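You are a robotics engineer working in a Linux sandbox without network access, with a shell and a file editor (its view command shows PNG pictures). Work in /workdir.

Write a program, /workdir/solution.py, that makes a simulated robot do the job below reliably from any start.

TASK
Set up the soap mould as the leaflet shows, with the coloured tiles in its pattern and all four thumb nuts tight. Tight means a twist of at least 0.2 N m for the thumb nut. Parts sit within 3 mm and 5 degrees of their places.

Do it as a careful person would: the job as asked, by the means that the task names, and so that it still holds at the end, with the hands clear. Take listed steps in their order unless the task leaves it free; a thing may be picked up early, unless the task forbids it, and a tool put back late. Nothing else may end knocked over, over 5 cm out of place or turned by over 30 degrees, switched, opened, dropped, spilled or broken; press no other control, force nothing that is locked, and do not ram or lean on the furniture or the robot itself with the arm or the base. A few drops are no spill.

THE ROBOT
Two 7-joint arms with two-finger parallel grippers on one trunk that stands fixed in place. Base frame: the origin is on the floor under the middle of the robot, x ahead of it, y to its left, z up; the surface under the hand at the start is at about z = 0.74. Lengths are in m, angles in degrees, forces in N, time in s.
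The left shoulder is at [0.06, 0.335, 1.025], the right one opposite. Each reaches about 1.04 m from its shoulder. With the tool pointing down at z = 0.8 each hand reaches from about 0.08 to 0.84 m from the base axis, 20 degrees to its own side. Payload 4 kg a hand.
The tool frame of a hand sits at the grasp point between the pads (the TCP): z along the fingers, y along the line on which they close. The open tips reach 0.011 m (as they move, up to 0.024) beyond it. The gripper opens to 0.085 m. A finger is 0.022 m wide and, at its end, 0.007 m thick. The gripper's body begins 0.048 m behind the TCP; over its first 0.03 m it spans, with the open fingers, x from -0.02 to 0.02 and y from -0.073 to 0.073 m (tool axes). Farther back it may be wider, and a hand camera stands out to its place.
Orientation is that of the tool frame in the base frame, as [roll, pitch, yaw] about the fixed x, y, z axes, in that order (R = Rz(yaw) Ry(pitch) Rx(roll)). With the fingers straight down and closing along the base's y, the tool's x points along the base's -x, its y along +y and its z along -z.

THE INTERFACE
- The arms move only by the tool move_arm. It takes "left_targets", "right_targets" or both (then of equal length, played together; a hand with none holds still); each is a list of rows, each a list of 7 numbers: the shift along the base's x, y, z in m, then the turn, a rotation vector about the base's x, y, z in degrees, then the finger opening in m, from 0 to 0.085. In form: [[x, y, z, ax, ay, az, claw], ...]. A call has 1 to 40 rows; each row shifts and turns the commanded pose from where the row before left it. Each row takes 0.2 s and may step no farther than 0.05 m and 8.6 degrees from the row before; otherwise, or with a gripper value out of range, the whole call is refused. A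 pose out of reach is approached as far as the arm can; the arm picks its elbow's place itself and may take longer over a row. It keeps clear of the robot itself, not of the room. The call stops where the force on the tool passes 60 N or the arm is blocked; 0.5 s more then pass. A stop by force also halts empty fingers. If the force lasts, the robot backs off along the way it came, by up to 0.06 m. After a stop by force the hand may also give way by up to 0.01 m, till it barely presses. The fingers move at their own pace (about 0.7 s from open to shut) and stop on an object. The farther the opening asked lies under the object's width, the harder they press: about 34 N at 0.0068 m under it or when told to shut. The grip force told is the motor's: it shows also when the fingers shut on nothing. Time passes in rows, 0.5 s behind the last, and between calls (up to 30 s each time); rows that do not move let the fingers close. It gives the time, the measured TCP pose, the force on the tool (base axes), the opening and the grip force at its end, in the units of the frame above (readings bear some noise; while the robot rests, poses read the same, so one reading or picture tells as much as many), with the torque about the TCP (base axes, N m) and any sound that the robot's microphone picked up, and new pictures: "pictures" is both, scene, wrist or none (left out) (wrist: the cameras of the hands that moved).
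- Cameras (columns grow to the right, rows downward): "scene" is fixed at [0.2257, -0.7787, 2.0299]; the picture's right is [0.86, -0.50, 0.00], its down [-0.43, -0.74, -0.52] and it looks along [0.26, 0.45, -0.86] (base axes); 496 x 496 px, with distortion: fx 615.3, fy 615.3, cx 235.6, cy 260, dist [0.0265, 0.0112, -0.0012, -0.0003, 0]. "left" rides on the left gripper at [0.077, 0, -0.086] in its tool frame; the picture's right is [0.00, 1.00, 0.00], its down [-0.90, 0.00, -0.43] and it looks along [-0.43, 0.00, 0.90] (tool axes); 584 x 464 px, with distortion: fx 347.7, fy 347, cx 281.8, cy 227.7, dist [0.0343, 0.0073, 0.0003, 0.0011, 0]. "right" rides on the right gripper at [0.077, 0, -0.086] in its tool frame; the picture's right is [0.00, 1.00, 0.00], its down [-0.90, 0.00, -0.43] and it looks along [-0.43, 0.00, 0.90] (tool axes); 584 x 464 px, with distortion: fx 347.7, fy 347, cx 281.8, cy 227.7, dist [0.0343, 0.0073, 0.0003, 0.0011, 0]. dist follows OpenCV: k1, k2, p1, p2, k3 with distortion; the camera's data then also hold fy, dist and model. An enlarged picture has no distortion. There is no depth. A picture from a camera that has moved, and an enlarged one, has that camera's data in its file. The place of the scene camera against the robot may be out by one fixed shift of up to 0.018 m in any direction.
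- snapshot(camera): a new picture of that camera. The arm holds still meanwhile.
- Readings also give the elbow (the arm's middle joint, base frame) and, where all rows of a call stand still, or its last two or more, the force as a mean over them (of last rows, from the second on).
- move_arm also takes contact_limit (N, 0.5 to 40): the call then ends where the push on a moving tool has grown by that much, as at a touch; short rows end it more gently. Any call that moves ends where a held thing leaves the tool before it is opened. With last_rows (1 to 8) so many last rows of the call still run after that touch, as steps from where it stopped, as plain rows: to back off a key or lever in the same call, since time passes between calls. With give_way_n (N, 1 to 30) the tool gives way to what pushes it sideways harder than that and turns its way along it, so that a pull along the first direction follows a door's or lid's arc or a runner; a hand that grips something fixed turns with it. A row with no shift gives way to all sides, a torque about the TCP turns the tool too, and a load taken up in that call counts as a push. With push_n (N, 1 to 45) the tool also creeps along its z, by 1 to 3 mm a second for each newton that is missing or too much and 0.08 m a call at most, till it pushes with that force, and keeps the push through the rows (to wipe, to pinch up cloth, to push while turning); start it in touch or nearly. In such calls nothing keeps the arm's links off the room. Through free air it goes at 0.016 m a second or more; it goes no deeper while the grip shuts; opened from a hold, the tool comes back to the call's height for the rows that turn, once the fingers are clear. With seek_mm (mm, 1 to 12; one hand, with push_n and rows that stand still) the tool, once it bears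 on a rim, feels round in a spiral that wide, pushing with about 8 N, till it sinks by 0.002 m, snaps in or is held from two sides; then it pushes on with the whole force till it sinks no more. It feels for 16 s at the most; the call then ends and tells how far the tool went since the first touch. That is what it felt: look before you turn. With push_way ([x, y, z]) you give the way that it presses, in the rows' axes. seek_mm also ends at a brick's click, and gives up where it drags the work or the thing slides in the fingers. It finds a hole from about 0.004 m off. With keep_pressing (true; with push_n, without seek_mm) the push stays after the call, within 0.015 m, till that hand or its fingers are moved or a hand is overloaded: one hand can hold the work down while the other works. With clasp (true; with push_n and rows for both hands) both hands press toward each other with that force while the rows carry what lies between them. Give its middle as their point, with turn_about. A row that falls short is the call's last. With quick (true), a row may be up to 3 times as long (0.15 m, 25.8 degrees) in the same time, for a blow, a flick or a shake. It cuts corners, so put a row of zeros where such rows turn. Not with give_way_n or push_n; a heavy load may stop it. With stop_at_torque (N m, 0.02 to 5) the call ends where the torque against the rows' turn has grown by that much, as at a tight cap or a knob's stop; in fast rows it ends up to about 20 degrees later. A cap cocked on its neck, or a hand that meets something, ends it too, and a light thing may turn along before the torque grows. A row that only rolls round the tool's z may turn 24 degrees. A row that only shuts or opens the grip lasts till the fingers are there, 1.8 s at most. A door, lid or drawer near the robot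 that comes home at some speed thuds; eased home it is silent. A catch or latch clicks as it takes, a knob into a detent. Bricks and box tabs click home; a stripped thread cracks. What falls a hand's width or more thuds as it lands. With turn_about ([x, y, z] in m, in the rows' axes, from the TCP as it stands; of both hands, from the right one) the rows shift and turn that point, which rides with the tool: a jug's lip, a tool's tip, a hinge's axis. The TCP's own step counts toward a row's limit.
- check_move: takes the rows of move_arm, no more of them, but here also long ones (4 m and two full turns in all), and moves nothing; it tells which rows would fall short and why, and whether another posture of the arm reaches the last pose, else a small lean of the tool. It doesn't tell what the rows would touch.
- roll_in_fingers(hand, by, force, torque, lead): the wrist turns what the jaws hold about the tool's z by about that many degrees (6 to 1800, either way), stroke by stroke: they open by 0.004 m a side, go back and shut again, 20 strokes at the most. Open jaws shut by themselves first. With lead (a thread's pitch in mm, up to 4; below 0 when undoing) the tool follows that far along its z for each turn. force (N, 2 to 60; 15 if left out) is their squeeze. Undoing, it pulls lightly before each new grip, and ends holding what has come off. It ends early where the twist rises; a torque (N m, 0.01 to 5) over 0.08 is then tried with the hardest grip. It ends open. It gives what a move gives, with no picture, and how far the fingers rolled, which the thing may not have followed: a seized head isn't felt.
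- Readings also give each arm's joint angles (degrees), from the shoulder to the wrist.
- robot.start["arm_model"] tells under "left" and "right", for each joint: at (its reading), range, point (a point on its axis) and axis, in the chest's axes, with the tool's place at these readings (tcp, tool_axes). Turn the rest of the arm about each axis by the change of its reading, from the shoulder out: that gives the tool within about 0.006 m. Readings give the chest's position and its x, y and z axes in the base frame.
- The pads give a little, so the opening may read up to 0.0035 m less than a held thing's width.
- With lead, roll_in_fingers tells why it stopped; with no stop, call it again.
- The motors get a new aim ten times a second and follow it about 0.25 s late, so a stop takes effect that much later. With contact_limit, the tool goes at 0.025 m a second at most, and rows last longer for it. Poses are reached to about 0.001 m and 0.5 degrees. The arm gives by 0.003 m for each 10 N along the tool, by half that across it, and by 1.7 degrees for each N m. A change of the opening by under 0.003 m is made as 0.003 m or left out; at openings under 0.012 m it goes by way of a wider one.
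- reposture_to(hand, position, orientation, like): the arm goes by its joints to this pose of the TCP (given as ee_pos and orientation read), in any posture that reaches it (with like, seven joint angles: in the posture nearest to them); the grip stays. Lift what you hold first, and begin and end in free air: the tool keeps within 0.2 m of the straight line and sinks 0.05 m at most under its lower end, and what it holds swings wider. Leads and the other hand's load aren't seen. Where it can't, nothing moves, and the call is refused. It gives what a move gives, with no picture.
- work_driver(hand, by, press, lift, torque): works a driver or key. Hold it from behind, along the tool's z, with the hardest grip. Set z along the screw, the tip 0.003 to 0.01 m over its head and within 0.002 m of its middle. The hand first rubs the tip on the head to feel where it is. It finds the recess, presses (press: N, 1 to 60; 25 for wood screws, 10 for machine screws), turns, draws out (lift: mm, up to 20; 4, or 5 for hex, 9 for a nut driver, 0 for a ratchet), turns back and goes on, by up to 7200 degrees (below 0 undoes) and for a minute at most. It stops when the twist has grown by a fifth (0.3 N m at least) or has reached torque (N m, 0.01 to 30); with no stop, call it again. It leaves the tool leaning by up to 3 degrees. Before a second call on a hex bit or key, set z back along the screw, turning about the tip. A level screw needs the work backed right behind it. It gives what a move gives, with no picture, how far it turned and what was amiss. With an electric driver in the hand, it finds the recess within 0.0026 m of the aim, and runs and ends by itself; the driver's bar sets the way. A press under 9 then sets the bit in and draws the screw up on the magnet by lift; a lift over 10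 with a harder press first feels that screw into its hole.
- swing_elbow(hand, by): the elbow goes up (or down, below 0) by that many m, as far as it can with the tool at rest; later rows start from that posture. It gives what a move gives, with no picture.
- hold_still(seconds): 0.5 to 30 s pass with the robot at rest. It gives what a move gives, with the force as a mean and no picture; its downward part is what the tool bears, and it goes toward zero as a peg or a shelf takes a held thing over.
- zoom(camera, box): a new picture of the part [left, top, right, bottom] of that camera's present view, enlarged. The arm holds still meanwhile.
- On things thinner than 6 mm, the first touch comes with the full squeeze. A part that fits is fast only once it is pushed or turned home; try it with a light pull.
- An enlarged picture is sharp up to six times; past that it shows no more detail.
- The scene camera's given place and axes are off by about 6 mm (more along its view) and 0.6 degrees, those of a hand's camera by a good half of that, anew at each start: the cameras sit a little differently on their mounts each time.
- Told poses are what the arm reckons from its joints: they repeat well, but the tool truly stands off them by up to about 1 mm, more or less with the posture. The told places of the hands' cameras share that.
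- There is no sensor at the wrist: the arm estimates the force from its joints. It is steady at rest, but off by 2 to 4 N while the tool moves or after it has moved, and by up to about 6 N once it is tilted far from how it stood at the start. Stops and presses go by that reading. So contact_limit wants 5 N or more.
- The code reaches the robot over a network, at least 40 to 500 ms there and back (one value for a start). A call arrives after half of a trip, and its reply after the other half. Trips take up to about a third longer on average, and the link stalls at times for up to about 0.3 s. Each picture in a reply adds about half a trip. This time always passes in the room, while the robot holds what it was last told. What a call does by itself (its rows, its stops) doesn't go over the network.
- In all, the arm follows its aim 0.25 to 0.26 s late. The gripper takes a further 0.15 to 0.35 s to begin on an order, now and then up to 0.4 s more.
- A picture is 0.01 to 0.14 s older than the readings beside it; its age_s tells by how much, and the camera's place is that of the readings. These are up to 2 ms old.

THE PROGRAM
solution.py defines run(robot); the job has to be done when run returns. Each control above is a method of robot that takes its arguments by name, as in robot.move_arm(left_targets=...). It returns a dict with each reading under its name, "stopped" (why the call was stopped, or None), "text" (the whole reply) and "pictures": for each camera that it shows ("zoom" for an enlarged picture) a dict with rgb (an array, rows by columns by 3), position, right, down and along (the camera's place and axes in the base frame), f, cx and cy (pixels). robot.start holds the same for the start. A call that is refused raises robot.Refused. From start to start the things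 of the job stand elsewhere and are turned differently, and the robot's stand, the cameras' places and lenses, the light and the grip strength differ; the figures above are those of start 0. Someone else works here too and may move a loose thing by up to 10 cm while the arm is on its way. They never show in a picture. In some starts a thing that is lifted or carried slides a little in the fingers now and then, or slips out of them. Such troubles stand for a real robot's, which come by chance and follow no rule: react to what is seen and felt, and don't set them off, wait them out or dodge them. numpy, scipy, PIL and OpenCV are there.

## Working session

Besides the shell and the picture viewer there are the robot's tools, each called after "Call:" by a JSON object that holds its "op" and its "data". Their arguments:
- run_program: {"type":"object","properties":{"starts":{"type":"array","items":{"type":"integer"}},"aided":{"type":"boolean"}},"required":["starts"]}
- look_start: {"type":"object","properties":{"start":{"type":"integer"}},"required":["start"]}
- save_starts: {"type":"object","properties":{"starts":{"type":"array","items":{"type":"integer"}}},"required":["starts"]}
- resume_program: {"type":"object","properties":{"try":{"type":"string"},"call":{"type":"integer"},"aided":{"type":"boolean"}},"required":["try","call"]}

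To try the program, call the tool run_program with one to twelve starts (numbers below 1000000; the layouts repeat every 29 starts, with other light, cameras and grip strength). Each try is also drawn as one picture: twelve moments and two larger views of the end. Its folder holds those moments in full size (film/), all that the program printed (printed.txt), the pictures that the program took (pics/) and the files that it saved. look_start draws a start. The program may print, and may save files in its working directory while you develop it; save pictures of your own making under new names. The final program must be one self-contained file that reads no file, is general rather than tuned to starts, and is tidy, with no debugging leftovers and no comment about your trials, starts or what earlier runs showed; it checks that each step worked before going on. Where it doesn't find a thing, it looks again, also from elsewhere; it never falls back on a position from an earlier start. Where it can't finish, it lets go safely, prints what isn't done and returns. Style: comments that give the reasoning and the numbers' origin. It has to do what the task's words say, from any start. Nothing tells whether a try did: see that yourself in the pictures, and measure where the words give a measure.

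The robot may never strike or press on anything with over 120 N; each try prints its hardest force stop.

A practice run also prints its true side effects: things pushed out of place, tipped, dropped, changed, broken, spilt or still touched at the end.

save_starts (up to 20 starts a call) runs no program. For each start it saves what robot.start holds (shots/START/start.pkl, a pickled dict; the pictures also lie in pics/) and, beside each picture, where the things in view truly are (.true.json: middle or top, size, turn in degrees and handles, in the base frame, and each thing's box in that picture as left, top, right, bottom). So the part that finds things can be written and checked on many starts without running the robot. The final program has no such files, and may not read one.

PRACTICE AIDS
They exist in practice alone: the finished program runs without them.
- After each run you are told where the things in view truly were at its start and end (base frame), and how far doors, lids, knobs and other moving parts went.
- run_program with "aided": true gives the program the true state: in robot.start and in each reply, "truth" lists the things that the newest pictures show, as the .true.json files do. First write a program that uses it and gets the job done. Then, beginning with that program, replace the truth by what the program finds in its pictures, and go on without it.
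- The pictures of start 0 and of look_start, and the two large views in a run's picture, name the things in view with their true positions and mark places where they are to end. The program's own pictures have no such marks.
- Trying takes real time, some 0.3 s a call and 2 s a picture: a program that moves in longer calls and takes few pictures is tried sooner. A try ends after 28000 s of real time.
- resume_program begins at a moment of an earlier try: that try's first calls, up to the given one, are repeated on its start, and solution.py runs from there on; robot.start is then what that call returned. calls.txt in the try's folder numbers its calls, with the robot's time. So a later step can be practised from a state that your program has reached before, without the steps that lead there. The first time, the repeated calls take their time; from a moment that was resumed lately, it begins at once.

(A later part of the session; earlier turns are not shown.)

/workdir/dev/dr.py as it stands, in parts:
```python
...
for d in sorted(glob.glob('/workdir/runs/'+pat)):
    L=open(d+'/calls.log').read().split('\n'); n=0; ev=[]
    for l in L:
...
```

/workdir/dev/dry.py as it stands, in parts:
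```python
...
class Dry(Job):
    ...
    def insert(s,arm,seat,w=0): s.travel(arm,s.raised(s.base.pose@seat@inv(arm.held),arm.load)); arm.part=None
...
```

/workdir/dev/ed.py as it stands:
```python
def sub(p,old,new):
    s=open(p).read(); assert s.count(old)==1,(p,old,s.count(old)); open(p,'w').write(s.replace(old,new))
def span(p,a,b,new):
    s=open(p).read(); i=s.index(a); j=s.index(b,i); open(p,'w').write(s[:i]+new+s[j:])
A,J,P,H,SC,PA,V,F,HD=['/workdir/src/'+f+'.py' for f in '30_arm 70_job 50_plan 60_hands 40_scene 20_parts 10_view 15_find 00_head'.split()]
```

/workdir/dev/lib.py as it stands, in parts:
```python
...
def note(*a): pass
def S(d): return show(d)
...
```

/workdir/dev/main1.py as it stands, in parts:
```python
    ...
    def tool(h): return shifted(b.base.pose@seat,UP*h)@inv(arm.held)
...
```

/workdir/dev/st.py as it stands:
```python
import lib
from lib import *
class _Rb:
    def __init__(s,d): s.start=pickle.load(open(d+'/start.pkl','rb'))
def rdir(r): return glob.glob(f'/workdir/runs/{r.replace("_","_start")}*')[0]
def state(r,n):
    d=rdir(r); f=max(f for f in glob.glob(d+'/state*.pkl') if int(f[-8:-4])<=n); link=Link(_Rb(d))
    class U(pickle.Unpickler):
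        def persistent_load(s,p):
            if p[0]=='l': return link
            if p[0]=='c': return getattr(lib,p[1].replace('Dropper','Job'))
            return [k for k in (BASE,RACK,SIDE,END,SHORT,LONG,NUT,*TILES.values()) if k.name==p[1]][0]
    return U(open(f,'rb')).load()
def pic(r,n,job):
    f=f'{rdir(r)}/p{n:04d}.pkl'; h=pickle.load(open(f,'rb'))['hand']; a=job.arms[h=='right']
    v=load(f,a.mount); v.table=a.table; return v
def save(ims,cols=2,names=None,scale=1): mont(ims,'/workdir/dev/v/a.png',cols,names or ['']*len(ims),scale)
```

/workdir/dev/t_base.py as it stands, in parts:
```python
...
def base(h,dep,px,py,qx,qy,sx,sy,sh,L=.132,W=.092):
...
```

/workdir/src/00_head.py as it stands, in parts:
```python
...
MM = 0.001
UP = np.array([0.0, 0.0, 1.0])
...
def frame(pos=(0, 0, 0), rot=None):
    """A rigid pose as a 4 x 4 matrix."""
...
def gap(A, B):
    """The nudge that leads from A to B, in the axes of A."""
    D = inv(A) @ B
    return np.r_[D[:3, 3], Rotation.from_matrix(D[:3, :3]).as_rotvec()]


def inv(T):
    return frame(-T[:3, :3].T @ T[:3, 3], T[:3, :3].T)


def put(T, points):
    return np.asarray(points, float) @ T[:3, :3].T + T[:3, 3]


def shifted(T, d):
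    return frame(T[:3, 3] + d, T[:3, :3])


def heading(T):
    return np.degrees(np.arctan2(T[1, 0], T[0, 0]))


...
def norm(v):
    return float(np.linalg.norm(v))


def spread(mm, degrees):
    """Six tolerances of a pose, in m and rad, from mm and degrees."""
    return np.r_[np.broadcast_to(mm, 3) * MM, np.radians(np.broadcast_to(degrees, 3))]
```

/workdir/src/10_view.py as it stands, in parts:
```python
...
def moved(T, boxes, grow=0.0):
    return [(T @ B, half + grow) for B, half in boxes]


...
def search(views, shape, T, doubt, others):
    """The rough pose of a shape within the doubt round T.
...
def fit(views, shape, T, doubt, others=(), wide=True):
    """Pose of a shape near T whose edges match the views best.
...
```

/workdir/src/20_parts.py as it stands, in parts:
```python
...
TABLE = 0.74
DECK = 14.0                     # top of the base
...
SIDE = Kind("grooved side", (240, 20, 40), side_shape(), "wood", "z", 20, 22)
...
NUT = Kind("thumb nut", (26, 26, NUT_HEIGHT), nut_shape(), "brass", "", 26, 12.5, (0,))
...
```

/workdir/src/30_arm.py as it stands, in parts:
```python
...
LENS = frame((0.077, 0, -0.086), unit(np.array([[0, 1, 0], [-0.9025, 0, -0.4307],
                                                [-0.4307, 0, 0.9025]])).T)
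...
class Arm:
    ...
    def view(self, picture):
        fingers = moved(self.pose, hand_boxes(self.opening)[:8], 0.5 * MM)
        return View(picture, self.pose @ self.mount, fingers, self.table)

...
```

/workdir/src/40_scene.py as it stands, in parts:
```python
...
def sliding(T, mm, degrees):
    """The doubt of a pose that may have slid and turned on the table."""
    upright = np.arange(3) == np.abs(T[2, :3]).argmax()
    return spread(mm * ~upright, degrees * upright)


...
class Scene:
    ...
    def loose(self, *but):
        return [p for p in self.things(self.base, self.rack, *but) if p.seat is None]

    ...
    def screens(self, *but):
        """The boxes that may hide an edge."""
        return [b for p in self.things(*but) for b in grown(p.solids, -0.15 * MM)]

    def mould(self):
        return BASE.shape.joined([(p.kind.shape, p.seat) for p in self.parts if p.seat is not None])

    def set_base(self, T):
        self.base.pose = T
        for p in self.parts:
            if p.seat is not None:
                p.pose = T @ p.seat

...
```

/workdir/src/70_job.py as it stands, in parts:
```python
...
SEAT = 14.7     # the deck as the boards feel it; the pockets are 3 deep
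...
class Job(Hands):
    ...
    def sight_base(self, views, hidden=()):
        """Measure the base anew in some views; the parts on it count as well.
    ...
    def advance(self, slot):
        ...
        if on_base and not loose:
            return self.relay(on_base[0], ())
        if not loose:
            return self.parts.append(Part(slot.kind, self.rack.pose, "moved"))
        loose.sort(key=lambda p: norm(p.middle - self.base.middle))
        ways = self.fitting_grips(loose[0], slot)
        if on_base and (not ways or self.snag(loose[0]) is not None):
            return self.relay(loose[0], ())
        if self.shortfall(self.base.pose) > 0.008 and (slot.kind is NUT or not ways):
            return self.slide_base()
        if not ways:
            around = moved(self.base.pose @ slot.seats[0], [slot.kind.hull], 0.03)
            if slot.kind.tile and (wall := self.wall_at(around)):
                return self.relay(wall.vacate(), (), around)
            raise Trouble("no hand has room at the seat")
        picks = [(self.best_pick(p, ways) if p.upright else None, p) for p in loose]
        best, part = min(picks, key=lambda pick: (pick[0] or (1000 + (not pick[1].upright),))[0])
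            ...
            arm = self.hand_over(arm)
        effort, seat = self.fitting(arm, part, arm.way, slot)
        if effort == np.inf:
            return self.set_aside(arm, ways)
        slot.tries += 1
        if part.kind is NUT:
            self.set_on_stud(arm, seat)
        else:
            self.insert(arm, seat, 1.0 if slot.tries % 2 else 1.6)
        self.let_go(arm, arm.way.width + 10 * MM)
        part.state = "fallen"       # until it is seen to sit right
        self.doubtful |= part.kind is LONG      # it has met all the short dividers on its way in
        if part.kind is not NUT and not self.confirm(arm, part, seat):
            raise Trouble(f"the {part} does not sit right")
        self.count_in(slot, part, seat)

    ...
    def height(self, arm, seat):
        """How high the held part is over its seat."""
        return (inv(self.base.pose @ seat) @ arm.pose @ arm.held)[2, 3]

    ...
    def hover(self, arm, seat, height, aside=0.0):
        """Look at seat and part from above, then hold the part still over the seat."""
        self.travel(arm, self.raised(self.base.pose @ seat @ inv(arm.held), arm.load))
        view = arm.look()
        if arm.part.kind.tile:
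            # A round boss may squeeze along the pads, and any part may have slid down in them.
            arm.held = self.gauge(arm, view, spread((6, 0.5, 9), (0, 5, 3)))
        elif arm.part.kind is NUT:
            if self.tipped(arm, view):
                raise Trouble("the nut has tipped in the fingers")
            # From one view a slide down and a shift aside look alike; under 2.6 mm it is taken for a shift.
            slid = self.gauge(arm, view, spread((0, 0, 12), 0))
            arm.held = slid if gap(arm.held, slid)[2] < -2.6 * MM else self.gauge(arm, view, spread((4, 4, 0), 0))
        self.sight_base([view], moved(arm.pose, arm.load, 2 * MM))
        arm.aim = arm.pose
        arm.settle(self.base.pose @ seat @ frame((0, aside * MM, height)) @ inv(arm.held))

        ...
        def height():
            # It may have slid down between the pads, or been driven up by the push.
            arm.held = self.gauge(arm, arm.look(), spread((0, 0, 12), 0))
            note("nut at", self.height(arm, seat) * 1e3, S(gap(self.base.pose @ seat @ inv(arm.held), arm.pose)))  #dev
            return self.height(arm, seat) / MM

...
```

```bash
cd /workdir/dev && for r in 140 155 147 141 146 150; do echo $r $(ls ../runs/034_start$r/p*.pkl | tail -4 | sed 's/.*p0*\([0-9]*\).pkl/\1/'); done; cat pv.py; ./lg 034_141 1 2000 130 | grep -E "TROUBLE|DROP" | tail -13;  ./lg 034_146 1 2000 130 | grep -E "TROUBLE|DROP" | tail -13
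```

```text
140 717 719 721 724
155 934 936 938 941
147 1049 1051 1054 1057
141 520 522 524 527
146 420 422 428 443
150 1269 1271 1273 1276
# pv.py run:n1,n2 run:a-b ... : montage of saved pictures
from lib import *
ims=[];names=[]
for arg in sys.argv[1:]:
    r,a=arg.split(':'); d=glob.glob(f'/workdir/runs/{r.replace("_","_start")}*')[0]
    fs=sorted(glob.glob(d+'/p*.pkl'))
    if '-' in a: lo,hi=map(int,a.split('-')); fs=[f for f in fs if lo<=int(f[-8:-4])<=hi]
    else: fs=[f for f in fs if str(int(f[-8:-4])) in a.split(',')]
    ims+=[cv2.imdecode(pickle.load(open(f,'rb'))['png'],1) for f in fs]; names+=[r+':'+f[-8:-4] for f in fs]
mont(ims,'/workdir/dev/v/a.png',3 if len(ims)<7 else 4,names,scale=1 if len(ims)<4 else .75)
   # TROUBLE dropped
   # ===== DROP short divider 0.7219 [0.66, 0.15, 0.86] [-80.55, 14.31, 116.2]
   # TROUBLE dropped
   # TROUBLE no hand can bring the short divider to where it is needed
   # TROUBLE no hand can bring the short divider to where it is needed
   # TROUBLE no hand can bring the short divider to where it is needed
   # TROUBLE no hand can bring the short divider to where it is needed
   # TROUBLE no hand can bring the short divider to where it is needed
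   # TROUBLE no hand can bring the short divider to where it is needed
   # TROUBLE no hand can bring the short divider to where it is needed
   # TROUBLE no hand can bring the short divider to where it is needed
   # TROUBLE no hand can bring the short divider to where it is needed
   # TROUBLE no hand can bring the short divider to where it is needed
   # ===== DROP green tile 0.9421 [0.65, -0.04, 0.84] [-22.89, -31.23, 104.05]
   # TROUBLE dropped
   # ===== DROP grooved side 0.0645 [0.49, 0.06, 0.86] [-119.42, -196.18, 115.59]
   # TROUBLE dropped
   # TROUBLE the grooved side does not go in
   # TROUBLE the grooved side does not go in
   # TROUBLE the grooved side does not go in
   # TROUBLE the grooved side does not go in
   # TROUBLE the grooved side does not go in
   # TROUBLE the grooved side does not go in
   # TROUBLE the grooved side does not go in
   # TROUBLE the grooved side does not go in
   # TROUBLE the grooved side does not go in
```

```bash
cd /workdir/dev && python pv.py 034_140:721 034_155:938 034_147:1054 034_141:524 034_146:428 034_150:1273; ./lg 034_146 140 260 150 | grep -E "^ *#" | grep -vE "flips|elbow|audit |settle|checkp" | sed -n '/DROP grooved/,$p' | head -40
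```

```text
   # ===== DROP grooved side 0.0645 [0.49, 0.06, 0.86] [-119.42, -196.18, 115.59]
   # TROUBLE dropped
   #   located grooved side 2.58 [0.5, 0.07, 0.75] [-0.0, -1.0, -0.0] 6
   #   located grooved side 2.56 [0.5, 0.07, 0.75] [-0.0, -1.0, -0.0] 4
   # inspect grooved side [-0.52, 0.0, -0.19, -0.0, 0.05, 0.0]
   # base [0.26, 0.7, -1.87, 0.0, 0.0, -0.01] 0.965 6366
   # ===== pick grooved side right 24 True 0.02
   # sight [-1.62, -1.01, 0.0, 0.0, 0.0, 0.11] [0.97, 0.71]
   # grip 0.0201 [0.49, 0.15, 0.41, 0.07, 0.1, 0.17]
   # base [-0.41, -0.4, -1.35, 0.0, 0.0, -0.02] 0.9227 828
   # land False -0.207 [1.2, -1.0, 3.4]
   # swept -0.3683 4.02 [2.7, 1.7, 4.0]
```

View /workdir/dev/v/a.png

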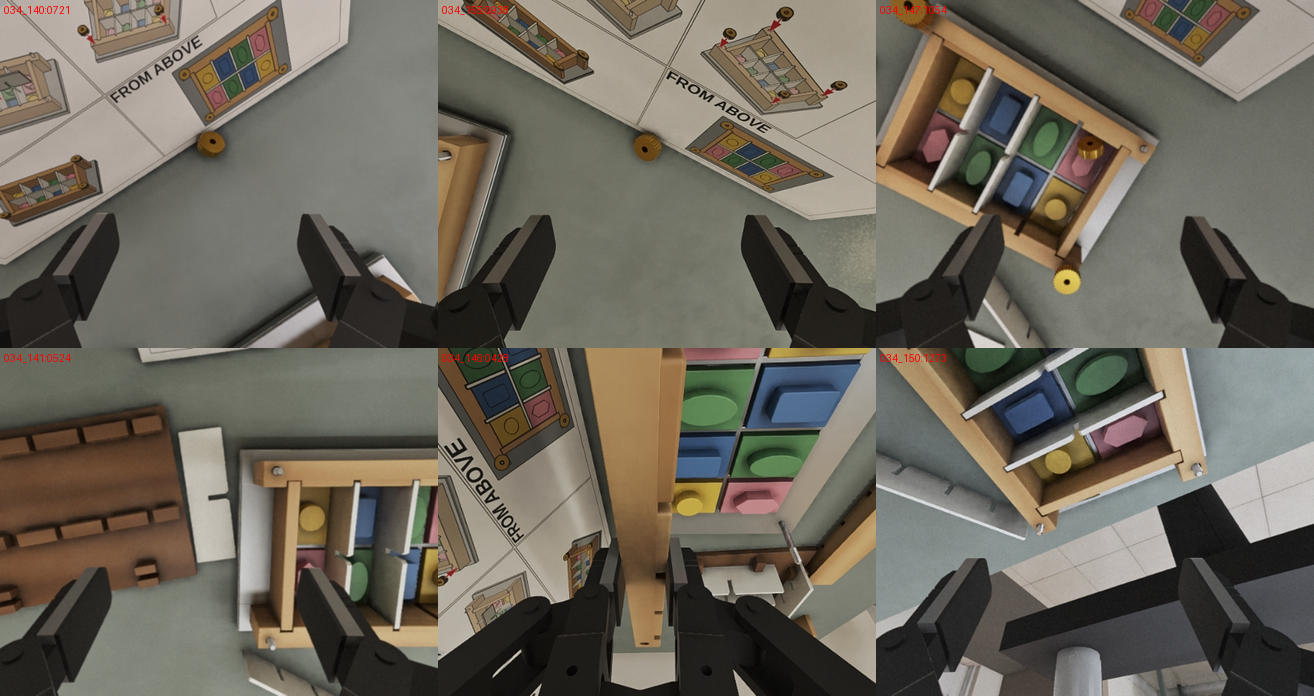

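```bash
cd /workdir/dev && ./lg 034_146 240 445 150 | grep -E "^ *#" | grep -vE "flips|elbow|audit |settle|checkp" | head -64; ./ev 034_146 240 300 100 | head; python pv.py 034_146:250-290
```

```text
   # base [0.26, 0.7, -1.87, 0.0, 0.0, -0.01] 0.965 6366
   # ===== pick grooved side right 24 True 0.02
   # sight [-1.62, -1.01, 0.0, 0.0, 0.0, 0.11] [0.97, 0.71]
   # grip 0.0201 [0.49, 0.15, 0.41, 0.07, 0.1, 0.17]
   # base [-0.41, -0.4, -1.35, 0.0, 0.0, -0.02] 0.9227 828
   # land False -0.207 [1.2, -1.0, 3.4]
   # swept -0.3683 4.02 [2.7, 1.7, 4.0]
   # bottom True 49.84 [0.9, -0.8, 0.3]
   # TROUBLE the grooved side does not go in
   # set down grooved side [0.48, -0.12, 0.74] 120.0
   # touch [0.45, -1.02, -0.09, -0.08, -0.5, 0.27]
   # stands [-0.01, -1.15, 0.0, 0.0, 0.0, -0.08] 0.9683
   # ===== pick grooved side right 24 True 0.02
   # sight [-0.34, 0.09, 0.0, 0.0, 0.0, 0.04] [0.98, 0.71]
   # grip 0.0201 [-0.03, 0.76, 0.32, -0.24, 0.0, -0.31]
   # base [0.18, -0.27, -1.68, 0.0, 0.0, -0.1] 0.9308 853
   # land False -0.4999 [1.6, 1.5, 3.0]
   # swept -0.4929 4.44 [1.0, 0.0, 5.1]
   # bottom True 49.72 [0.2, -0.1, 1.5]
   # TROUBLE the grooved side does not go in
   # set down grooved side [0.48, -0.12, 0.74] 120.0
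   # touch [-0.63, -0.14, 0.5, 0.02, -0.2, -0.18]
   # stands [0.4, -0.61, 0.0, 0.0, 0.0, 0.12] 0.9524
   # ===== pick grooved side right 24 True 0.02
   # sight [0.47, -0.14, 0.0, 0.0, 0.0, 0.05] [0.98, 0.71]
   # grip 0.0201 [0.46, -0.05, -0.34, 0.15, 0.1, -0.12]
   # base [-0.29, 0.07, -1.67, 0.0, 0.0, -0.03] 0.9237 826
   # land False -0.2999 [1.7, -1.1, 2.8]
   # swept -5.79 -1.48 [1.3, -2.2, -0.4]
   # bottom True 33.72 [1.2, -2.2, 1.9]
   # TROUBLE the grooved side does not go in
   # set down grooved side [0.48, -0.12, 0.74] 120.0
   # touch [-0.35, 0.1, 0.38, 0.02, -0.0, 0.27]
   # stands [0.76, 0.65, 0.0, 0.0, 0.0, -0.22] 0.9685
   # ===== pick grooved side right 24 True 0.02
   # sight [-0.23, 0.08, 0.0, 0.0, 0.0, 0.05] [0.97, 0.68]
   # grip 0.0201 [0.03, 0.64, -0.47, -0.15, 0.3, 0.11]
   # base [0.33, -0.05, -1.71, 0.0, 0.0, 0.08] 0.93 828
   # land False -0.6069 [2.5, 0.6, 2.3]
   # swept -0.5853 4.8 [2.5, 1.0, 3.8]
   # bottom True 49.63 [1.3, 0.0, 0.8]
   # TROUBLE the grooved side does not go in
   # set down grooved side [0.48, -0.12, 0.74] 120.0
   # touch [-0.55, 0.34, 0.57, 0.28, -0.3, 0.18]
   # stands [0.79, -0.3, 0.0, 0.0, 0.0, -0.18] 0.9683
   # ===== pick grooved side right 24 True 0.02
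   # sight [0.24, -0.17, 0.0, 0.0, 0.0, 0.0] [0.94, 0.7]
   # grip 0.0201 [0.12, -0.47, 0.03, -0.01, 0.1, 0.2]
   # base [-0.43, 0.21, -1.64, 0.0, 0.0, -0.07] 0.9269 821
   # land False -0.692 [2.7, 1.1, 3.5]
   # swept -0.5682 4.61 [1.5, 0.3, 3.6]
   # bottom True 49.63 [0.2, 1.4, 1.0]
   # TROUBLE the grooved side does not go in
   # set down grooved side [0.48, -0.12, 0.74] 120.0
   # touch [-0.89, 0.35, 0.94, -0.14, -0.4, -0.09]
   # stands [1.06, -0.03, 0.0, 0.0, 0.0, 0.26] 0.9528
   # ===== pick grooved side right 24 True 0.02
   # sight [-0.05, 0.03, 0.0, 0.0, 0.0, 0.04] [0.96, 0.73]
   # grip 0.0201 [0.49, 0.4, 0.2, -0.0, -0.3, -0.0]
   # base [0.23, -0.26, -2.03, 0.0, 0.0, 0.0] 0.9232 820
   # land False -0.2846 [0.8, -0.1, 4.8]
   # swept -0.4991 4.79 [0.3, 1.6, 5.2]
   # bottom True 48.59 [-0.7, -1.0, -1.0]
   # TROUBLE the grooved side does not go in
247  ===== pick grooved side right 24 True 0.02
249  sight [-1.62, -1.01, 0.0, 0.0, 0.0, 0.11] [0.97, 0.71]
252  grip 0.0201 [0.49, 0.15, 0.41, 0.07, 0.1, 0.17]
261  bottom True 49.84 [0.9, -0.8, 0.3]
261  TROUBLE the grooved side does not go in
263  set down grooved side [0.48, -0.12, 0.74] 120.0
269  stands [-0.01, -1.15, 0.0, 0.0, 0.0, -0.08] 0.9683
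269  ===== pick grooved side right 24 True 0.02
271  sight [-0.34, 0.09, 0.0, 0.0, 0.0, 0.04] [0.98, 0.71]
274  grip 0.0201 [-0.03, 0.76, 0.32, -0.24, 0.0, -0.31]
```

View /workdir/dev/v/a.png

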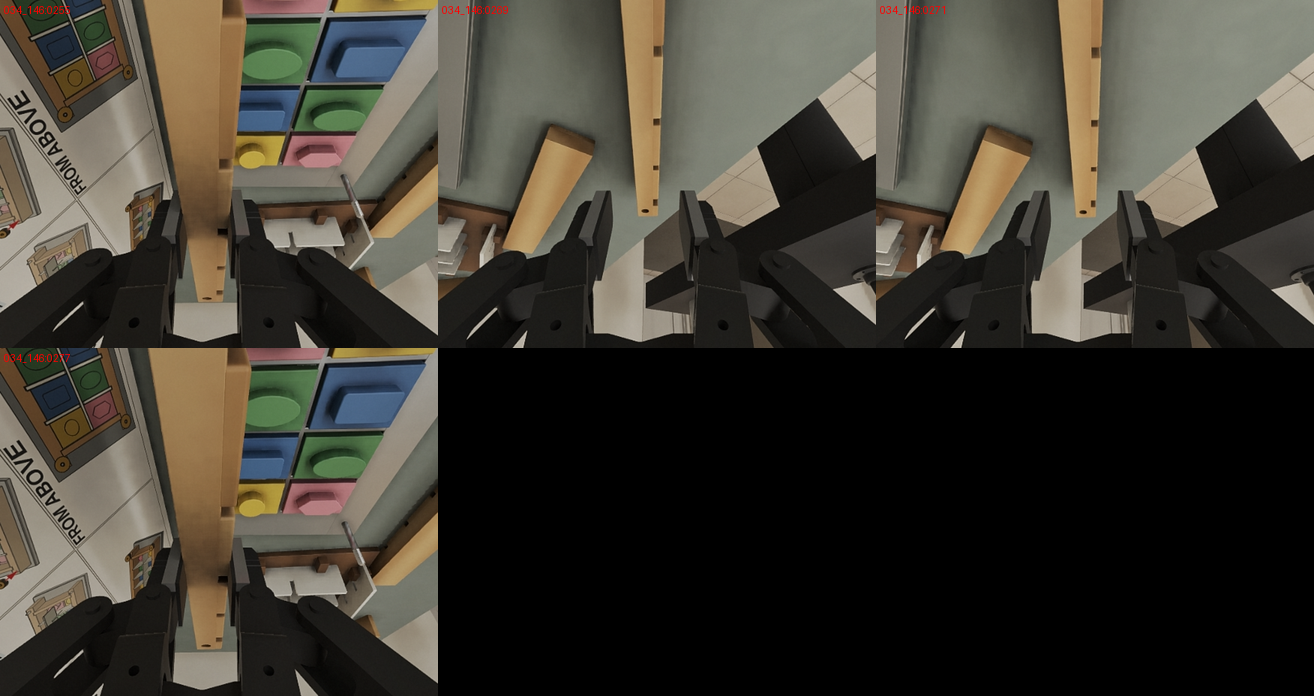

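```bash
cd /workdir/dev && sed -n '/^def spread/,$p' ../src/10_view.py; ./lg 034_146 269 284 250 | cut -c1-200
```

```text
269 t=547.9 snapshot {camera: right} -> [0.4824, -0.1231, 0.8618] [180.0, 24.0, -60.2] F[0.4, -0.2, -0.9] w0.0344 g0.0 
   # stands [-0.01, -1.15, 0.0, 0.0, 0.0, -0.08] 0.9683
   # checkpoint 269
   # ===== pick grooved side right 24 True 0.02
270 t=549.5 {right: 3} -> [0.4824, -0.1232, 0.8602] [179.9, 24.0, -60.2] F[0.5, 0.1, 0.5] w0.0344 g0.1 
271 t=549.5 snapshot {camera: right} -> [0.4824, -0.1232, 0.8602] [179.9, 24.0, -60.2] F[0.5, 0.1, 0.5] w0.0344 g0.1 
   # sight [-0.34, 0.09, 0.0, 0.0, 0.0, 0.04] [0.98, 0.71]
272 t=551.1 {right: 3} -> [0.4841, -0.123, 0.8197] [180.0, 24.0, -59.8] F[2.1, -0.3, -1.1] w0.0344 g0.0 
273 t=553.2 {right: 1, contact_limit: 10} -> [0.4823, -0.1233, 0.784] [179.9, 24.1, -59.7] F[1.4, 0.0, 0.9] w0.0344 g0.0  
274 t=554.4 {right: 1} -> [0.4823, -0.1234, 0.7839] [179.9, 24.0, -59.7] F[1.3, -0.3, 0.7] w0.0201 g35.7 
   # grip 0.0201 [-0.03, 0.76, 0.32, -0.24, 0.0, -0.31]
275 t=555.6 {right: 3} -> [0.4828, -0.1235, 0.8046] [179.9, 24.0, -59.7] F[1.9, 1.0, -1.6] w0.0201 g36.1  
276 t=558.5 {right: 11} -> [0.7519, -0.067, 0.8782] [179.8, 24.1, -92.1] F[1.4, 0.4, -1.0] w0.0201 g35.5 
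277 t=558.5 snapshot {camera: right} -> [0.7519, -0.067, 0.8782] [179.8, 24.1, -92.1] F[1.4, 0.4, -1.0] w0.0201 g35.5 
   # base [0.18, -0.27, -1.68, 0.0, 0.0, -0.1] 0.9308 853
278 t=560.0 {right: 2} -> [0.7515, -0.0666, 0.867] [-179.8, 23.7, -91.9] F[1.6, -0.4, -2.7] w0.0201 g35.4  
279 t=561.0 {right: 2} -> [0.7525, -0.0677, 0.8665] [179.7, 24.0, -92.1] F[0.6, 0.0, -3.0] w0.0201 g35.6  
280 t=562.0 {right: 2} -> [0.7528, -0.0674, 0.8676] [-179.8, 24.4, -91.9] F[0.9, -0.1, -1.5] w0.0201 g35.8  
281 t=563.0 {right: 2} -> [0.7523, -0.0673, 0.8667] [179.7, 24.0, -92.1] F[1.3, 0.9, -2.1] w0.0201 g35.4  
282 t=566.6 {right: 15, contact_limit: 7} -> [0.7521, -0.0669, 0.8484] [179.9, 24.0, -92.0] F[1.6, 1.5, 3.0] w0.0201 g35.7  
   # land False -0.4999 [1.6, 1.5, 3.0]
283 t=570.6 {right: 17} -> [0.7528, -0.067, 0.8484] [-179.7, 24.1, -91.8] F[1.0, 0.0, 5.1] w0.0201 g35.9  
   # swept -0.4929 4.44 [1.0, 0.0, 5.1]
284 t=572.0 {right: 12, contact_limit: 10} -> [0.7529, -0.0672, 0.8483] [179.9, 24.3, -92.0] F[0.2, -0.1, 1.5] w0.0201 g35.9 stopped in row 4 (right hand): the force on the tool changed by as much as 
   # bottom True 49.72 [0.2, -0.1, 1.5]
   # TROUBLE the grooved side does not go in
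```

```bash
cd /workdir/dev && grep -n "^def \|^class " ../src/00_head.py ../src/10_view.py ../src/15_find.py; sed -n '/^def spread/,/^def [a-r]/p' ../src/00_head.py | head -12; sed -n '/^def refine/,$p' ../src/10_view.py; cat > t_146.py <<'E'
from st import *
j=state('034_146',269)
p=[p for p in j.parts if p.kind is SIDE and p.upright][0]
arm=j.arms[1]
v=pic('034_146',271,j)
T0=p.pose
for name,d in (('slide',sliding(T0,7,3)),('z2',spread((7,7,2),(0,0,3))),('z7',spread((7,7,7),(0,0,3))),('free',spread(7,2))):
    T,s,c=fit([v],SIDE.shape,T0,d,j.screens(p)); print('sight',name,S(gap(T0,T)),round(s,2),c)
    if name=='slide': Ts=T
def pose(p,o): return frame(p,Rotation.from_euler('xyz',o,degrees=True).as_matrix())
held=inv(pose([0.4823, -0.1234, 0.7839],[179.9, 24.0, -60.0]))@Ts
w=pic('034_146',277,j); tool=w.pose@inv(arm.mount)
H=tool@held
for name,d in (('x',spread((5,0,0),0)),('xy',spread((5,2,0),(0,0,1))),('xz',spread((5,2,3),(0,0,1))),('free',spread((5,2,3),(1,2,1)))):
    T,s,c=fit([w],SIDE.shape,H,d); print('hand',name,S(gap(H,T)),round(s,2),c)
hid=moved(H,[SIDE.hull],2*MM)
B=j.base.pose
for name,d in (('z0',spread((3,3,0),(0,0,1))),('z2',spread((3,3,2),(0,0,1))),('z6',spread((6,6,6),(0,0,1))),('free',spread(5,1))):
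    T,s,c=fit([w],j.mould(),B,d,hid); print('base',name,S(gap(B,T)),round(s,2),c)
print(heading(B),heading(H), S(gap(LENS,arm.mount)))
E
OMP_NUM_THREADS=1 python t_146.py
```

```text
../src/00_head.py:21:def frame(pos=(0, 0, 0), rot=None):
../src/00_head.py:30:def turn(axis, degrees):
../src/00_head.py:37:def flat(x, y, z, yaw):
../src/00_head.py:42:def nudge(d):
../src/00_head.py:47:def gap(A, B):
../src/00_head.py:53:def inv(T):
../src/00_head.py:57:def put(T, points):
../src/00_head.py:61:def shifted(T, d):
../src/00_head.py:65:def heading(T):
../src/00_head.py:69:def wrap(degrees, period=360.0):
../src/00_head.py:73:def unit(v):
../src/00_head.py:77:def norm(v):
../src/00_head.py:81:def spread(mm, degrees):
../src/10_view.py:5:class View:
../src/10_view.py:83:def sample(image, pixels):
../src/10_view.py:96:def box(low, high):
../src/10_view.py:102:def moved(T, boxes, grow=0.0):
../src/10_view.py:106:def grown(boxes, by):
../src/10_view.py:110:def lowest(boxes):
../src/10_view.py:114:def clearance(these, those):
../src/10_view.py:128:class Shape:
../src/10_view.py:201:def rectangle(hx, hy, x=0.0, y=0.0):
../src/10_view.py:205:class Probe:
../src/10_view.py:245:def search(views, shape, T, doubt, others):
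../src/10_view.py:275:def fit(views, shape, T, doubt, others=(), wide=True):
../src/10_view.py:304:def snugness(views, shape, T, others):
../src/15_find.py:12:def tinted(tone, tint):
../src/15_find.py:32:class Outline:
../src/15_find.py:70:def climb(score, poses, steps, rng):
../src/15_find.py:80:def distinct(poses, scores, count, apart):
../src/15_find.py:89:def propose(masks, outline, rest, allowed, lift=0.0, tilt=0.0):
def spread(mm, degrees):
    """Six tolerances of a pose, in m and rad, from mm and degrees."""
    return np.r_[np.broadcast_to(mm, 3) * MM, np.radians(np.broadcast_to(degrees, 3))]
sight slide [-0.34  0.09  0.    0.    0.    0.04] 0.98 126
sight z2 [ 1.26  0.06 -1.44  0.    0.    0.03] 0.99 127
sight z7 [ 1.5   0.06 -1.68  0.    0.    0.03] 0.99 127
sight free [ 1.31  0.05 -1.48 -0.02  0.11  0.03] 0.99 127
hand x [-0.31  0.    0.    0.    0.    0.  ] 0.59 118
hand xy [-0.49  1.04  0.    0.    0.   -0.24] 0.8 113
hand xz [ 2.32  0.86 -1.47  0.   -0.   -0.2 ] 0.95 118
hand free [ 2.3   0.64 -1.44 -0.33  0.02 -0.2 ] 0.96 117
base z0 [1.3  0.59 0.   0.   0.   0.01] 0.93 830
base z2 [ 0.19 -0.26 -1.67  0.    0.   -0.09] 0.93 861
base z6 [ 0.17 -0.28 -1.71  0.    0.   -0.09] 0.93 861
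base free [ 0.6   0.02 -1.09  0.25 -0.2  -0.06] 0.94 831
-91.88756604164264 87.90346884839697 [ 2.75  4.35 -1.94 -0.19 -0.28  0.18]
```

```bash
cd /workdir/dev; cat > t_bias.py <<'E'
from st import *
import re,sys
def pose(l):
    m=re.search(r'-> (\[.*?\]) (\[.*?\])',l); return frame(eval(m[1]),Rotation.from_euler('xyz',eval(m[2]),degrees=True).as_matrix())
rows=[]
for d in sorted(glob.glob('/workdir/runs/034_start*')):
    r=d.split('/')[-1].replace('_start','_'); L=open(d+'/calls.log').read().split('\n')
    n=0; cur=None; last=None
    for l in L:
        if l[:1].isdigit(): n=int(l.split()[0]); last=l; continue
        if '===== pick' in l:
            m=re.search(r'pick (.*) (left|right) (\d+) (True|False)',l); cur=dict(kind=m[1],hand=m[2],n=n) if m[4]=='True' and ('side' in m[1] or 'board' in m[1] or 'divider' in m[1]) else None
        elif cur is None: continue
        elif '# sight' in l: cur['sight']=n
        elif '# grip' in l: cur['grip']=pose(last)
        elif '# base' in l: cur['hover']=n
        elif 'TROUBLE' in l or 'set down' in l: cur=None
        elif '# swept' in l:
            j=state(r,cur['n']); arm=j.arms[cur['hand']=='right']
            p=min((p for p in j.loose() if p.kind.name==cur['kind']),key=lambda p:norm(p.middle-cur['grip'][:3,3]))
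            v=pic(r,cur['sight'],j); w=pic(r,cur['hover'],j); tool=w.pose@inv(arm.mount)
            Ts=fit([v],p.kind.shape,p.pose,sliding(p.pose,7,3),j.screens(p))[0]
            Tz=fit([v],p.kind.shape,Ts,spread((3,1,2),(0,0,1)),j.screens(p))[0]
            H=tool@inv(cur['grip'])@Ts
            Hz,s,c=fit([w],p.kind.shape,H,spread((4,1.5,2.5),(0,0,1)))
            p.state='held'; B=j.base.pose
            Bz=fit([w],j.mould(),B,spread((3,3,2),(0,0,1)),moved(H,[p.kind.hull],2*MM)+[b for q in j.loose() for b in q.solids])[0]
            dz=Bz[2,3]-TABLE
            ray=(put(Ts,np.array([0,0,.04]))-v.eye)@Ts[:3,:3]
            a=gap(Ts,Tz)*1e3; h=gap(H,Hz)*1e3
            t=ray[0]/ray[2]
            rows.append((r,cur['n'],cur['kind'][:5],cur['hand'][0],t,dz*1e3,a[0],a[2],h[0],h[2],s,float(l.split()[2])))
            cur=None
pickle.dump(rows,open('cache/bias.pkl','wb'))
for k in ('groov','end b','short','long '):
    R=[r for r in rows if r[2]==k]
    if k=='groov':
        for r in R: print(*r[:4],'tan %.2f dzB %.1f | sight x %.1f z %.1f | hand x %.1f z %.1f s %.2f swept %.1f'%r[4:],' B %.1f'%(r[4]*r[5]))
    A=np.array([r[4:] for r in R]); A=A[(A[:,6]>0.75)&(np.abs(A[:,5]-A[:,1])<2.5)]
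    f=lambda x:'%.2f/%.1f'%(np.sqrt((x**2).mean()),np.abs(x).max())
    print(k,len(R),len(A),'now',f(A[:,4]),'A',f(A[:,4]-A[:,2]),'B',f(A[:,4]-A[:,0]*A[:,1]),'dz',f(A[:,1]),'dz-sightz',f(A[:,1]-A[:,3]))
E
OMP_NUM_THREADS=1 timeout 560 python t_bias.py
```

```text
034_140 226 groov l tan 0.47 dzB -0.2 | sight x -0.3 z -0.5 | hand x -0.7 z -0.5 s 0.91 swept -4.7  B -0.1
034_141 167 groov l tan 0.64 dzB -0.1 | sight x -0.2 z -0.2 | hand x -1.0 z -0.9 s 0.91 swept -5.3  B -0.1
034_146 247 groov r tan -0.81 dzB -1.4 | sight x 1.2 z -1.1 | hand x 1.9 z -1.6 s 0.97 swept -0.4  B 1.1
034_146 269 groov r tan -0.81 dzB -1.7 | sight x 1.5 z -1.4 | hand x 2.3 z -1.5 s 0.97 swept -0.5  B 1.4
034_146 292 groov r tan -0.81 dzB -1.7 | sight x 1.5 z -1.4 | hand x 2.2 z -1.4 s 0.96 swept -5.8  B 1.4
034_146 313 groov r tan -0.81 dzB -1.7 | sight x 1.4 z -1.3 | hand x 2.2 z -1.3 s 0.97 swept -0.6  B 1.4
034_146 336 groov r tan -0.81 dzB -1.7 | sight x 1.4 z -1.3 | hand x 2.2 z -1.3 s 0.97 swept -0.6  B 1.4
034_146 356 groov r tan -0.81 dzB -2.0 | sight x 1.4 z -1.3 | hand x 1.7 z -1.4 s 0.97 swept -0.5  B 1.6
034_146 376 groov r tan -0.82 dzB -2.0 | sight x 1.3 z -1.2 | hand x 2.3 z -1.5 s 0.96 swept -0.3  B 1.6
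034_146 399 groov r tan -0.82 dzB -1.9 | sight x 1.4 z -1.3 | hand x 2.3 z -1.6 s 0.97 swept -0.2  B 1.5
034_146 420 groov r tan -0.82 dzB -1.9 | sight x 1.4 z -1.3 | hand x 2.0 z -1.3 s 0.97 swept -0.5  B 1.5
034_147 185 groov r tan 0.31 dzB 0.3 | sight x 0.1 z 0.7 | hand x -0.4 z 0.5 s 0.95 swept -5.1  B 0.1
034_147 207 groov l tan -0.63 dzB -0.9 | sight x 0.5 z -0.5 | hand x 0.5 z -0.4 s 0.97 swept -6.5  B 0.6
034_148 247 groov l tan 0.46 dzB 0.2 | sight x -0.0 z -0.1 | hand x 0.2 z -0.3 s 0.92 swept -4.5  B 0.1
034_148 301 groov l tan -0.47 dzB 0.1 | sight x -0.3 z 0.4 | hand x -0.4 z -0.5 s 0.89 swept -4.8  B -0.0
034_150 181 groov l tan 0.45 dzB 0.1 | sight x -0.6 z -0.7 | hand x -0.3 z -0.4 s 0.92 swept -5.2  B 0.0
034_152 222 groov l tan 0.47 dzB 1.6 | sight x -0.2 z -0.3 | hand x -0.4 z -0.5 s 1.00 swept -4.8  B 0.7
034_152 245 groov l tan -0.47 dzB 0.9 | sight x 0.2 z -0.3 | hand x 0.5 z -0.5 s 0.97 swept -4.8  B -0.4
034_153 204 groov l tan -0.45 dzB 0.1 | sight x 0.2 z -0.5 | hand x 0.4 z -0.6 s 0.94 swept -4.7  B -0.0
034_154 182 groov r tan 0.47 dzB -0.6 | sight x -0.1 z -0.3 | hand x -0.5 z -0.0 s 0.86 swept -4.5  B -0.3
034_154 204 groov l tan -0.45 dzB 0.1 | sight x 0.6 z -0.8 | hand x 1.0 z -1.0 s 0.92 swept -4.0  B -0.1
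034_155 185 groov l tan -0.49 dzB 0.7 | sight x 0.0 z -0.1 | hand x 0.1 z -0.3 s 0.90 swept -6.0  B -0.3
034_155 206 groov l tan 0.50 dzB 1.0 | sight x -0.0 z -0.0 | hand x 0.2 z -2.7 s 0.88 swept -5.1  B 0.5
034_156 146 groov r tan -0.45 dzB 0.3 | sight x 0.2 z -0.4 | hand x 0.6 z -0.5 s 0.99 swept -4.5  B -0.2
034_156 165 groov l tan 0.48 dzB 0.5 | sight x -0.0 z -0.0 | hand x -0.2 z -0.6 s 0.99 swept -4.9  B 0.2
034_157 152 groov l tan 0.46 dzB 0.3 | sight x -0.0 z -0.1 | hand x -0.4 z -0.6 s 0.96 swept -5.0  B 0.1
034_157 175 groov l tan -0.46 dzB 0.8 | sight x 0.3 z -0.4 | hand x 0.4 z -0.4 s 0.96 swept -4.4  B -0.4
groov 27 26 now 1.33/2.3 A 0.53/1.0 B 0.68/1.1 dz 1.15/2.0 dz-sightz 0.70/1.8
end b 19 15 now 2.54/4.3 A 2.58/4.4 B 2.38/3.7 dz 0.93/1.4 dz-sightz 1.55/2.1
short 19 18 now 1.50/3.9 A 1.56/4.1 B 1.44/3.7 dz 0.64/1.3 dz-sightz 1.33/2.0
long  7 7 now 0.63/1.0 A 0.82/1.4 B 0.55/0.8 dz 0.79/1.4 dz-sightz 0.67/1.2
```

```bash
cd /workdir/dev && cp -r ../src src_ctx11a && python - <<'E'
from ed import *
sub(J,'''        self.sight_base([view], moved(arm.pose, arm.load, 2 * MM))
        arm.aim = arm.pose
''','''        seen = self.sight_base([view], moved(arm.pose, arm.load, 2 * MM))
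        if not arm.part.kind.tile:
            # Boards and nuts are measured at their known height. To match, the seat is
            # slid along the line of sight until the deck is at its known height too.
            ray = put(seen @ seat, UP * arm.part.kind.size[2]) - view.eye
            error = seen[2, 3] + DECK * MM - (TABLE + SEAT * MM)
            self.set_base(shifted(self.base.pose, -ray * (1, 1, 0) * error / ray[2]))
            note("along sight", -ray * error / ray[2] * 1e3)  #dev
        arm.aim = arm.pose
''')
sub(J,"self.insert(arm, seat, 1.0 if slot.tries % 2 else 1.6)","self.insert(arm, seat, 1.0 + 0.6 * ((slot.tries - 1) % 3))")
sub(J,"(slot.kind is NUT or not ways):","(slot.kind is NUT or not ways or slot.tries > 2):")
E
./lg 034_150 1180 1280 150 | grep -E "^ *#" | grep -vE "flips|elbow|audit |settle|checkp" | head -50;  ./lg 034_147 882 1060 130 | grep -E "^ *#" | grep -E "=====|TROUBLE|located" | head -24
```

```text
   # ===== DROP thumb nut 0.8437 [0.44, 0.13, 0.84] [106.89, -59.04, 99.47]
   # TROUBLE dropped
   #   located thumb nut 2.46 [0.44, 0.09, 0.76] [0.04, 0.82, 0.58] 14
   #   located thumb nut 2.71 [0.44, 0.09, 0.76] [-0.66, -0.47, 0.58] 6
   # inspect thumb nut [0.03, 1.17, 0.92, -0.06, 0.06, 0.04]
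   # ===== pick long divider left 0 True 0.004
   # sight [-0.87, -0.14, 0.0, 0.0, 0.0, 0.22] [1.0]
   # grip 0.0041 [0.36, 0.08, -0.38, 0.0, -0.2, 0.2]
   # TROUBLE the long divider slipped out of the left hand
   #   located long divider 2.66 [0.54, 0.06, 0.76] [-0.0, -0.01, 1.0] 10
   #   located long divider 2.57 [0.54, 0.06, 0.76] [-0.0, -0.0, 1.0] 11
   # inspect long divider [-1.22, 0.4, 0.57, 0.37, 0.0, -0.02]
   # base [-0.54, 0.6, 0.66, 0.0, 0.0, 0.15] 0.9009 4501
   # seated long divider [-0.27, -0.99, 0.66, -0.23, 0.1, -0.03] 0.9873 471
   # ===== pick long divider left 0 True 0.004
   # sight [0.08, -0.71, 0.0, 0.0, 0.0, -0.03] [1.0]
   # grip 0.0041 [0.24, 0.48, -0.58, -0.2, 0.2, 0.0]
   # set down long divider [0.5, 0.22, 0.74] 30.0
   # touch [0.45, -0.17, 0.2, -0.2, 0.1, -0.2]
   # stands [0.02, 0.79, 0.0, 0.0, 0.0, 0.36] 1.0
   # TROUBLE no hand can bring the thumb nut to where it is needed
   #   located thumb nut 2.53 [0.44, 0.09, 0.76] [0.04, 0.85, 0.52] 12
   #   located thumb nut 2.7 [0.44, 0.09, 0.76] [-0.71, 0.4, 0.58] 4
   # inspect thumb nut [-0.23, -0.85, -0.4, -3.73, 1.67, 1.1]
   # TROUBLE no hand can bring the thumb nut to where it is needed
   #   located thumb nut 2.44 [0.44, 0.09, 0.77] [-0.0, 0.86, 0.51] 12
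   #   located thumb nut 2.7 [0.44, 0.09, 0.76] [-0.01, 0.8, 0.61] 5
   # inspect thumb nut [-0.37, -2.38, -0.8, -6.46, 0.96, 0.65]
   # TROUBLE no hand can bring the thumb nut to where it is needed
   #   located thumb nut 2.5 [0.44, 0.09, 0.77] [0.03, 0.84, 0.54] 12
   #   located thumb nut 2.71 [0.44, 0.09, 0.76] [0.36, 0.74, 0.57] 4
   # inspect thumb nut [-0.32, -1.18, -0.28, -2.5, 2.06, 1.37]
   # TROUBLE no hand can bring the thumb nut to where it is needed
   # real time 3382.93
   # ===== DROP thumb nut 0.8612 [0.69, -0.11, 0.85] [91.49, 54.6, 110.3]
   # TROUBLE dropped
   #   located thumb nut 2.48 [0.67, -0.09, 0.78] [0.74, 0.41, 0.53] 7
   #   located thumb nut 2.46 [0.67, -0.09, 0.78] [0.01, 0.87, 0.5] 6
   # ===== pick long divider right 0 True 0.004
   # ===== pick short divider right 0 True 0.004
   #   located short divider 2.82 [0.4, -0.06, 0.74] [0.0, -1.0, 0.0] 4
   #   located short divider 2.68 [0.4, -0.06, 0.74] [0.0, -1.0, -0.0] 3
   # TROUBLE no hand can bring the thumb nut to where it is needed
   #   located thumb nut 2.48 [0.67, -0.09, 0.78] [-0.0, 0.85, 0.52] 7
   #   located thumb nut 2.56 [0.67, -0.09, 0.78] [0.01, 0.88, 0.48] 6
   # TROUBLE no hand can bring the thumb nut to where it is needed
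   #   located thumb nut 2.59 [0.67, -0.09, 0.78] [-0.0, 0.86, 0.51] 8
   #   located thumb nut 2.53 [0.67, -0.09, 0.78] [-0.01, 0.87, 0.49] 5
   # TROUBLE no hand can bring the thumb nut to where it is needed
   #   located thumb nut 2.61 [0.67, -0.09, 0.78] [0.85, 0.1, 0.52] 8
   #   located thumb nut 2.52 [0.67, -0.09, 0.78] [0.01, 0.87, 0.48] 5
   # TROUBLE no hand can bring the thumb nut to where it is needed
   #   located thumb nut 2.53 [0.68, -0.09, 0.78] [-0.0, 0.85, 0.52] 8
   #   located thumb nut 2.56 [0.67, -0.09, 0.78] [0.8, -0.37, 0.47] 5
   # TROUBLE no hand can bring the thumb nut to where it is needed
   #   located thumb nut 2.5 [0.67, -0.09, 0.78] [-0.0, 0.85, 0.52] 8
   #   located thumb nut 2.53 [0.67, -0.09, 0.78] [-0.48, 0.74, 0.48] 5
   # TROUBLE no hand can bring the thumb nut to where it is needed
```

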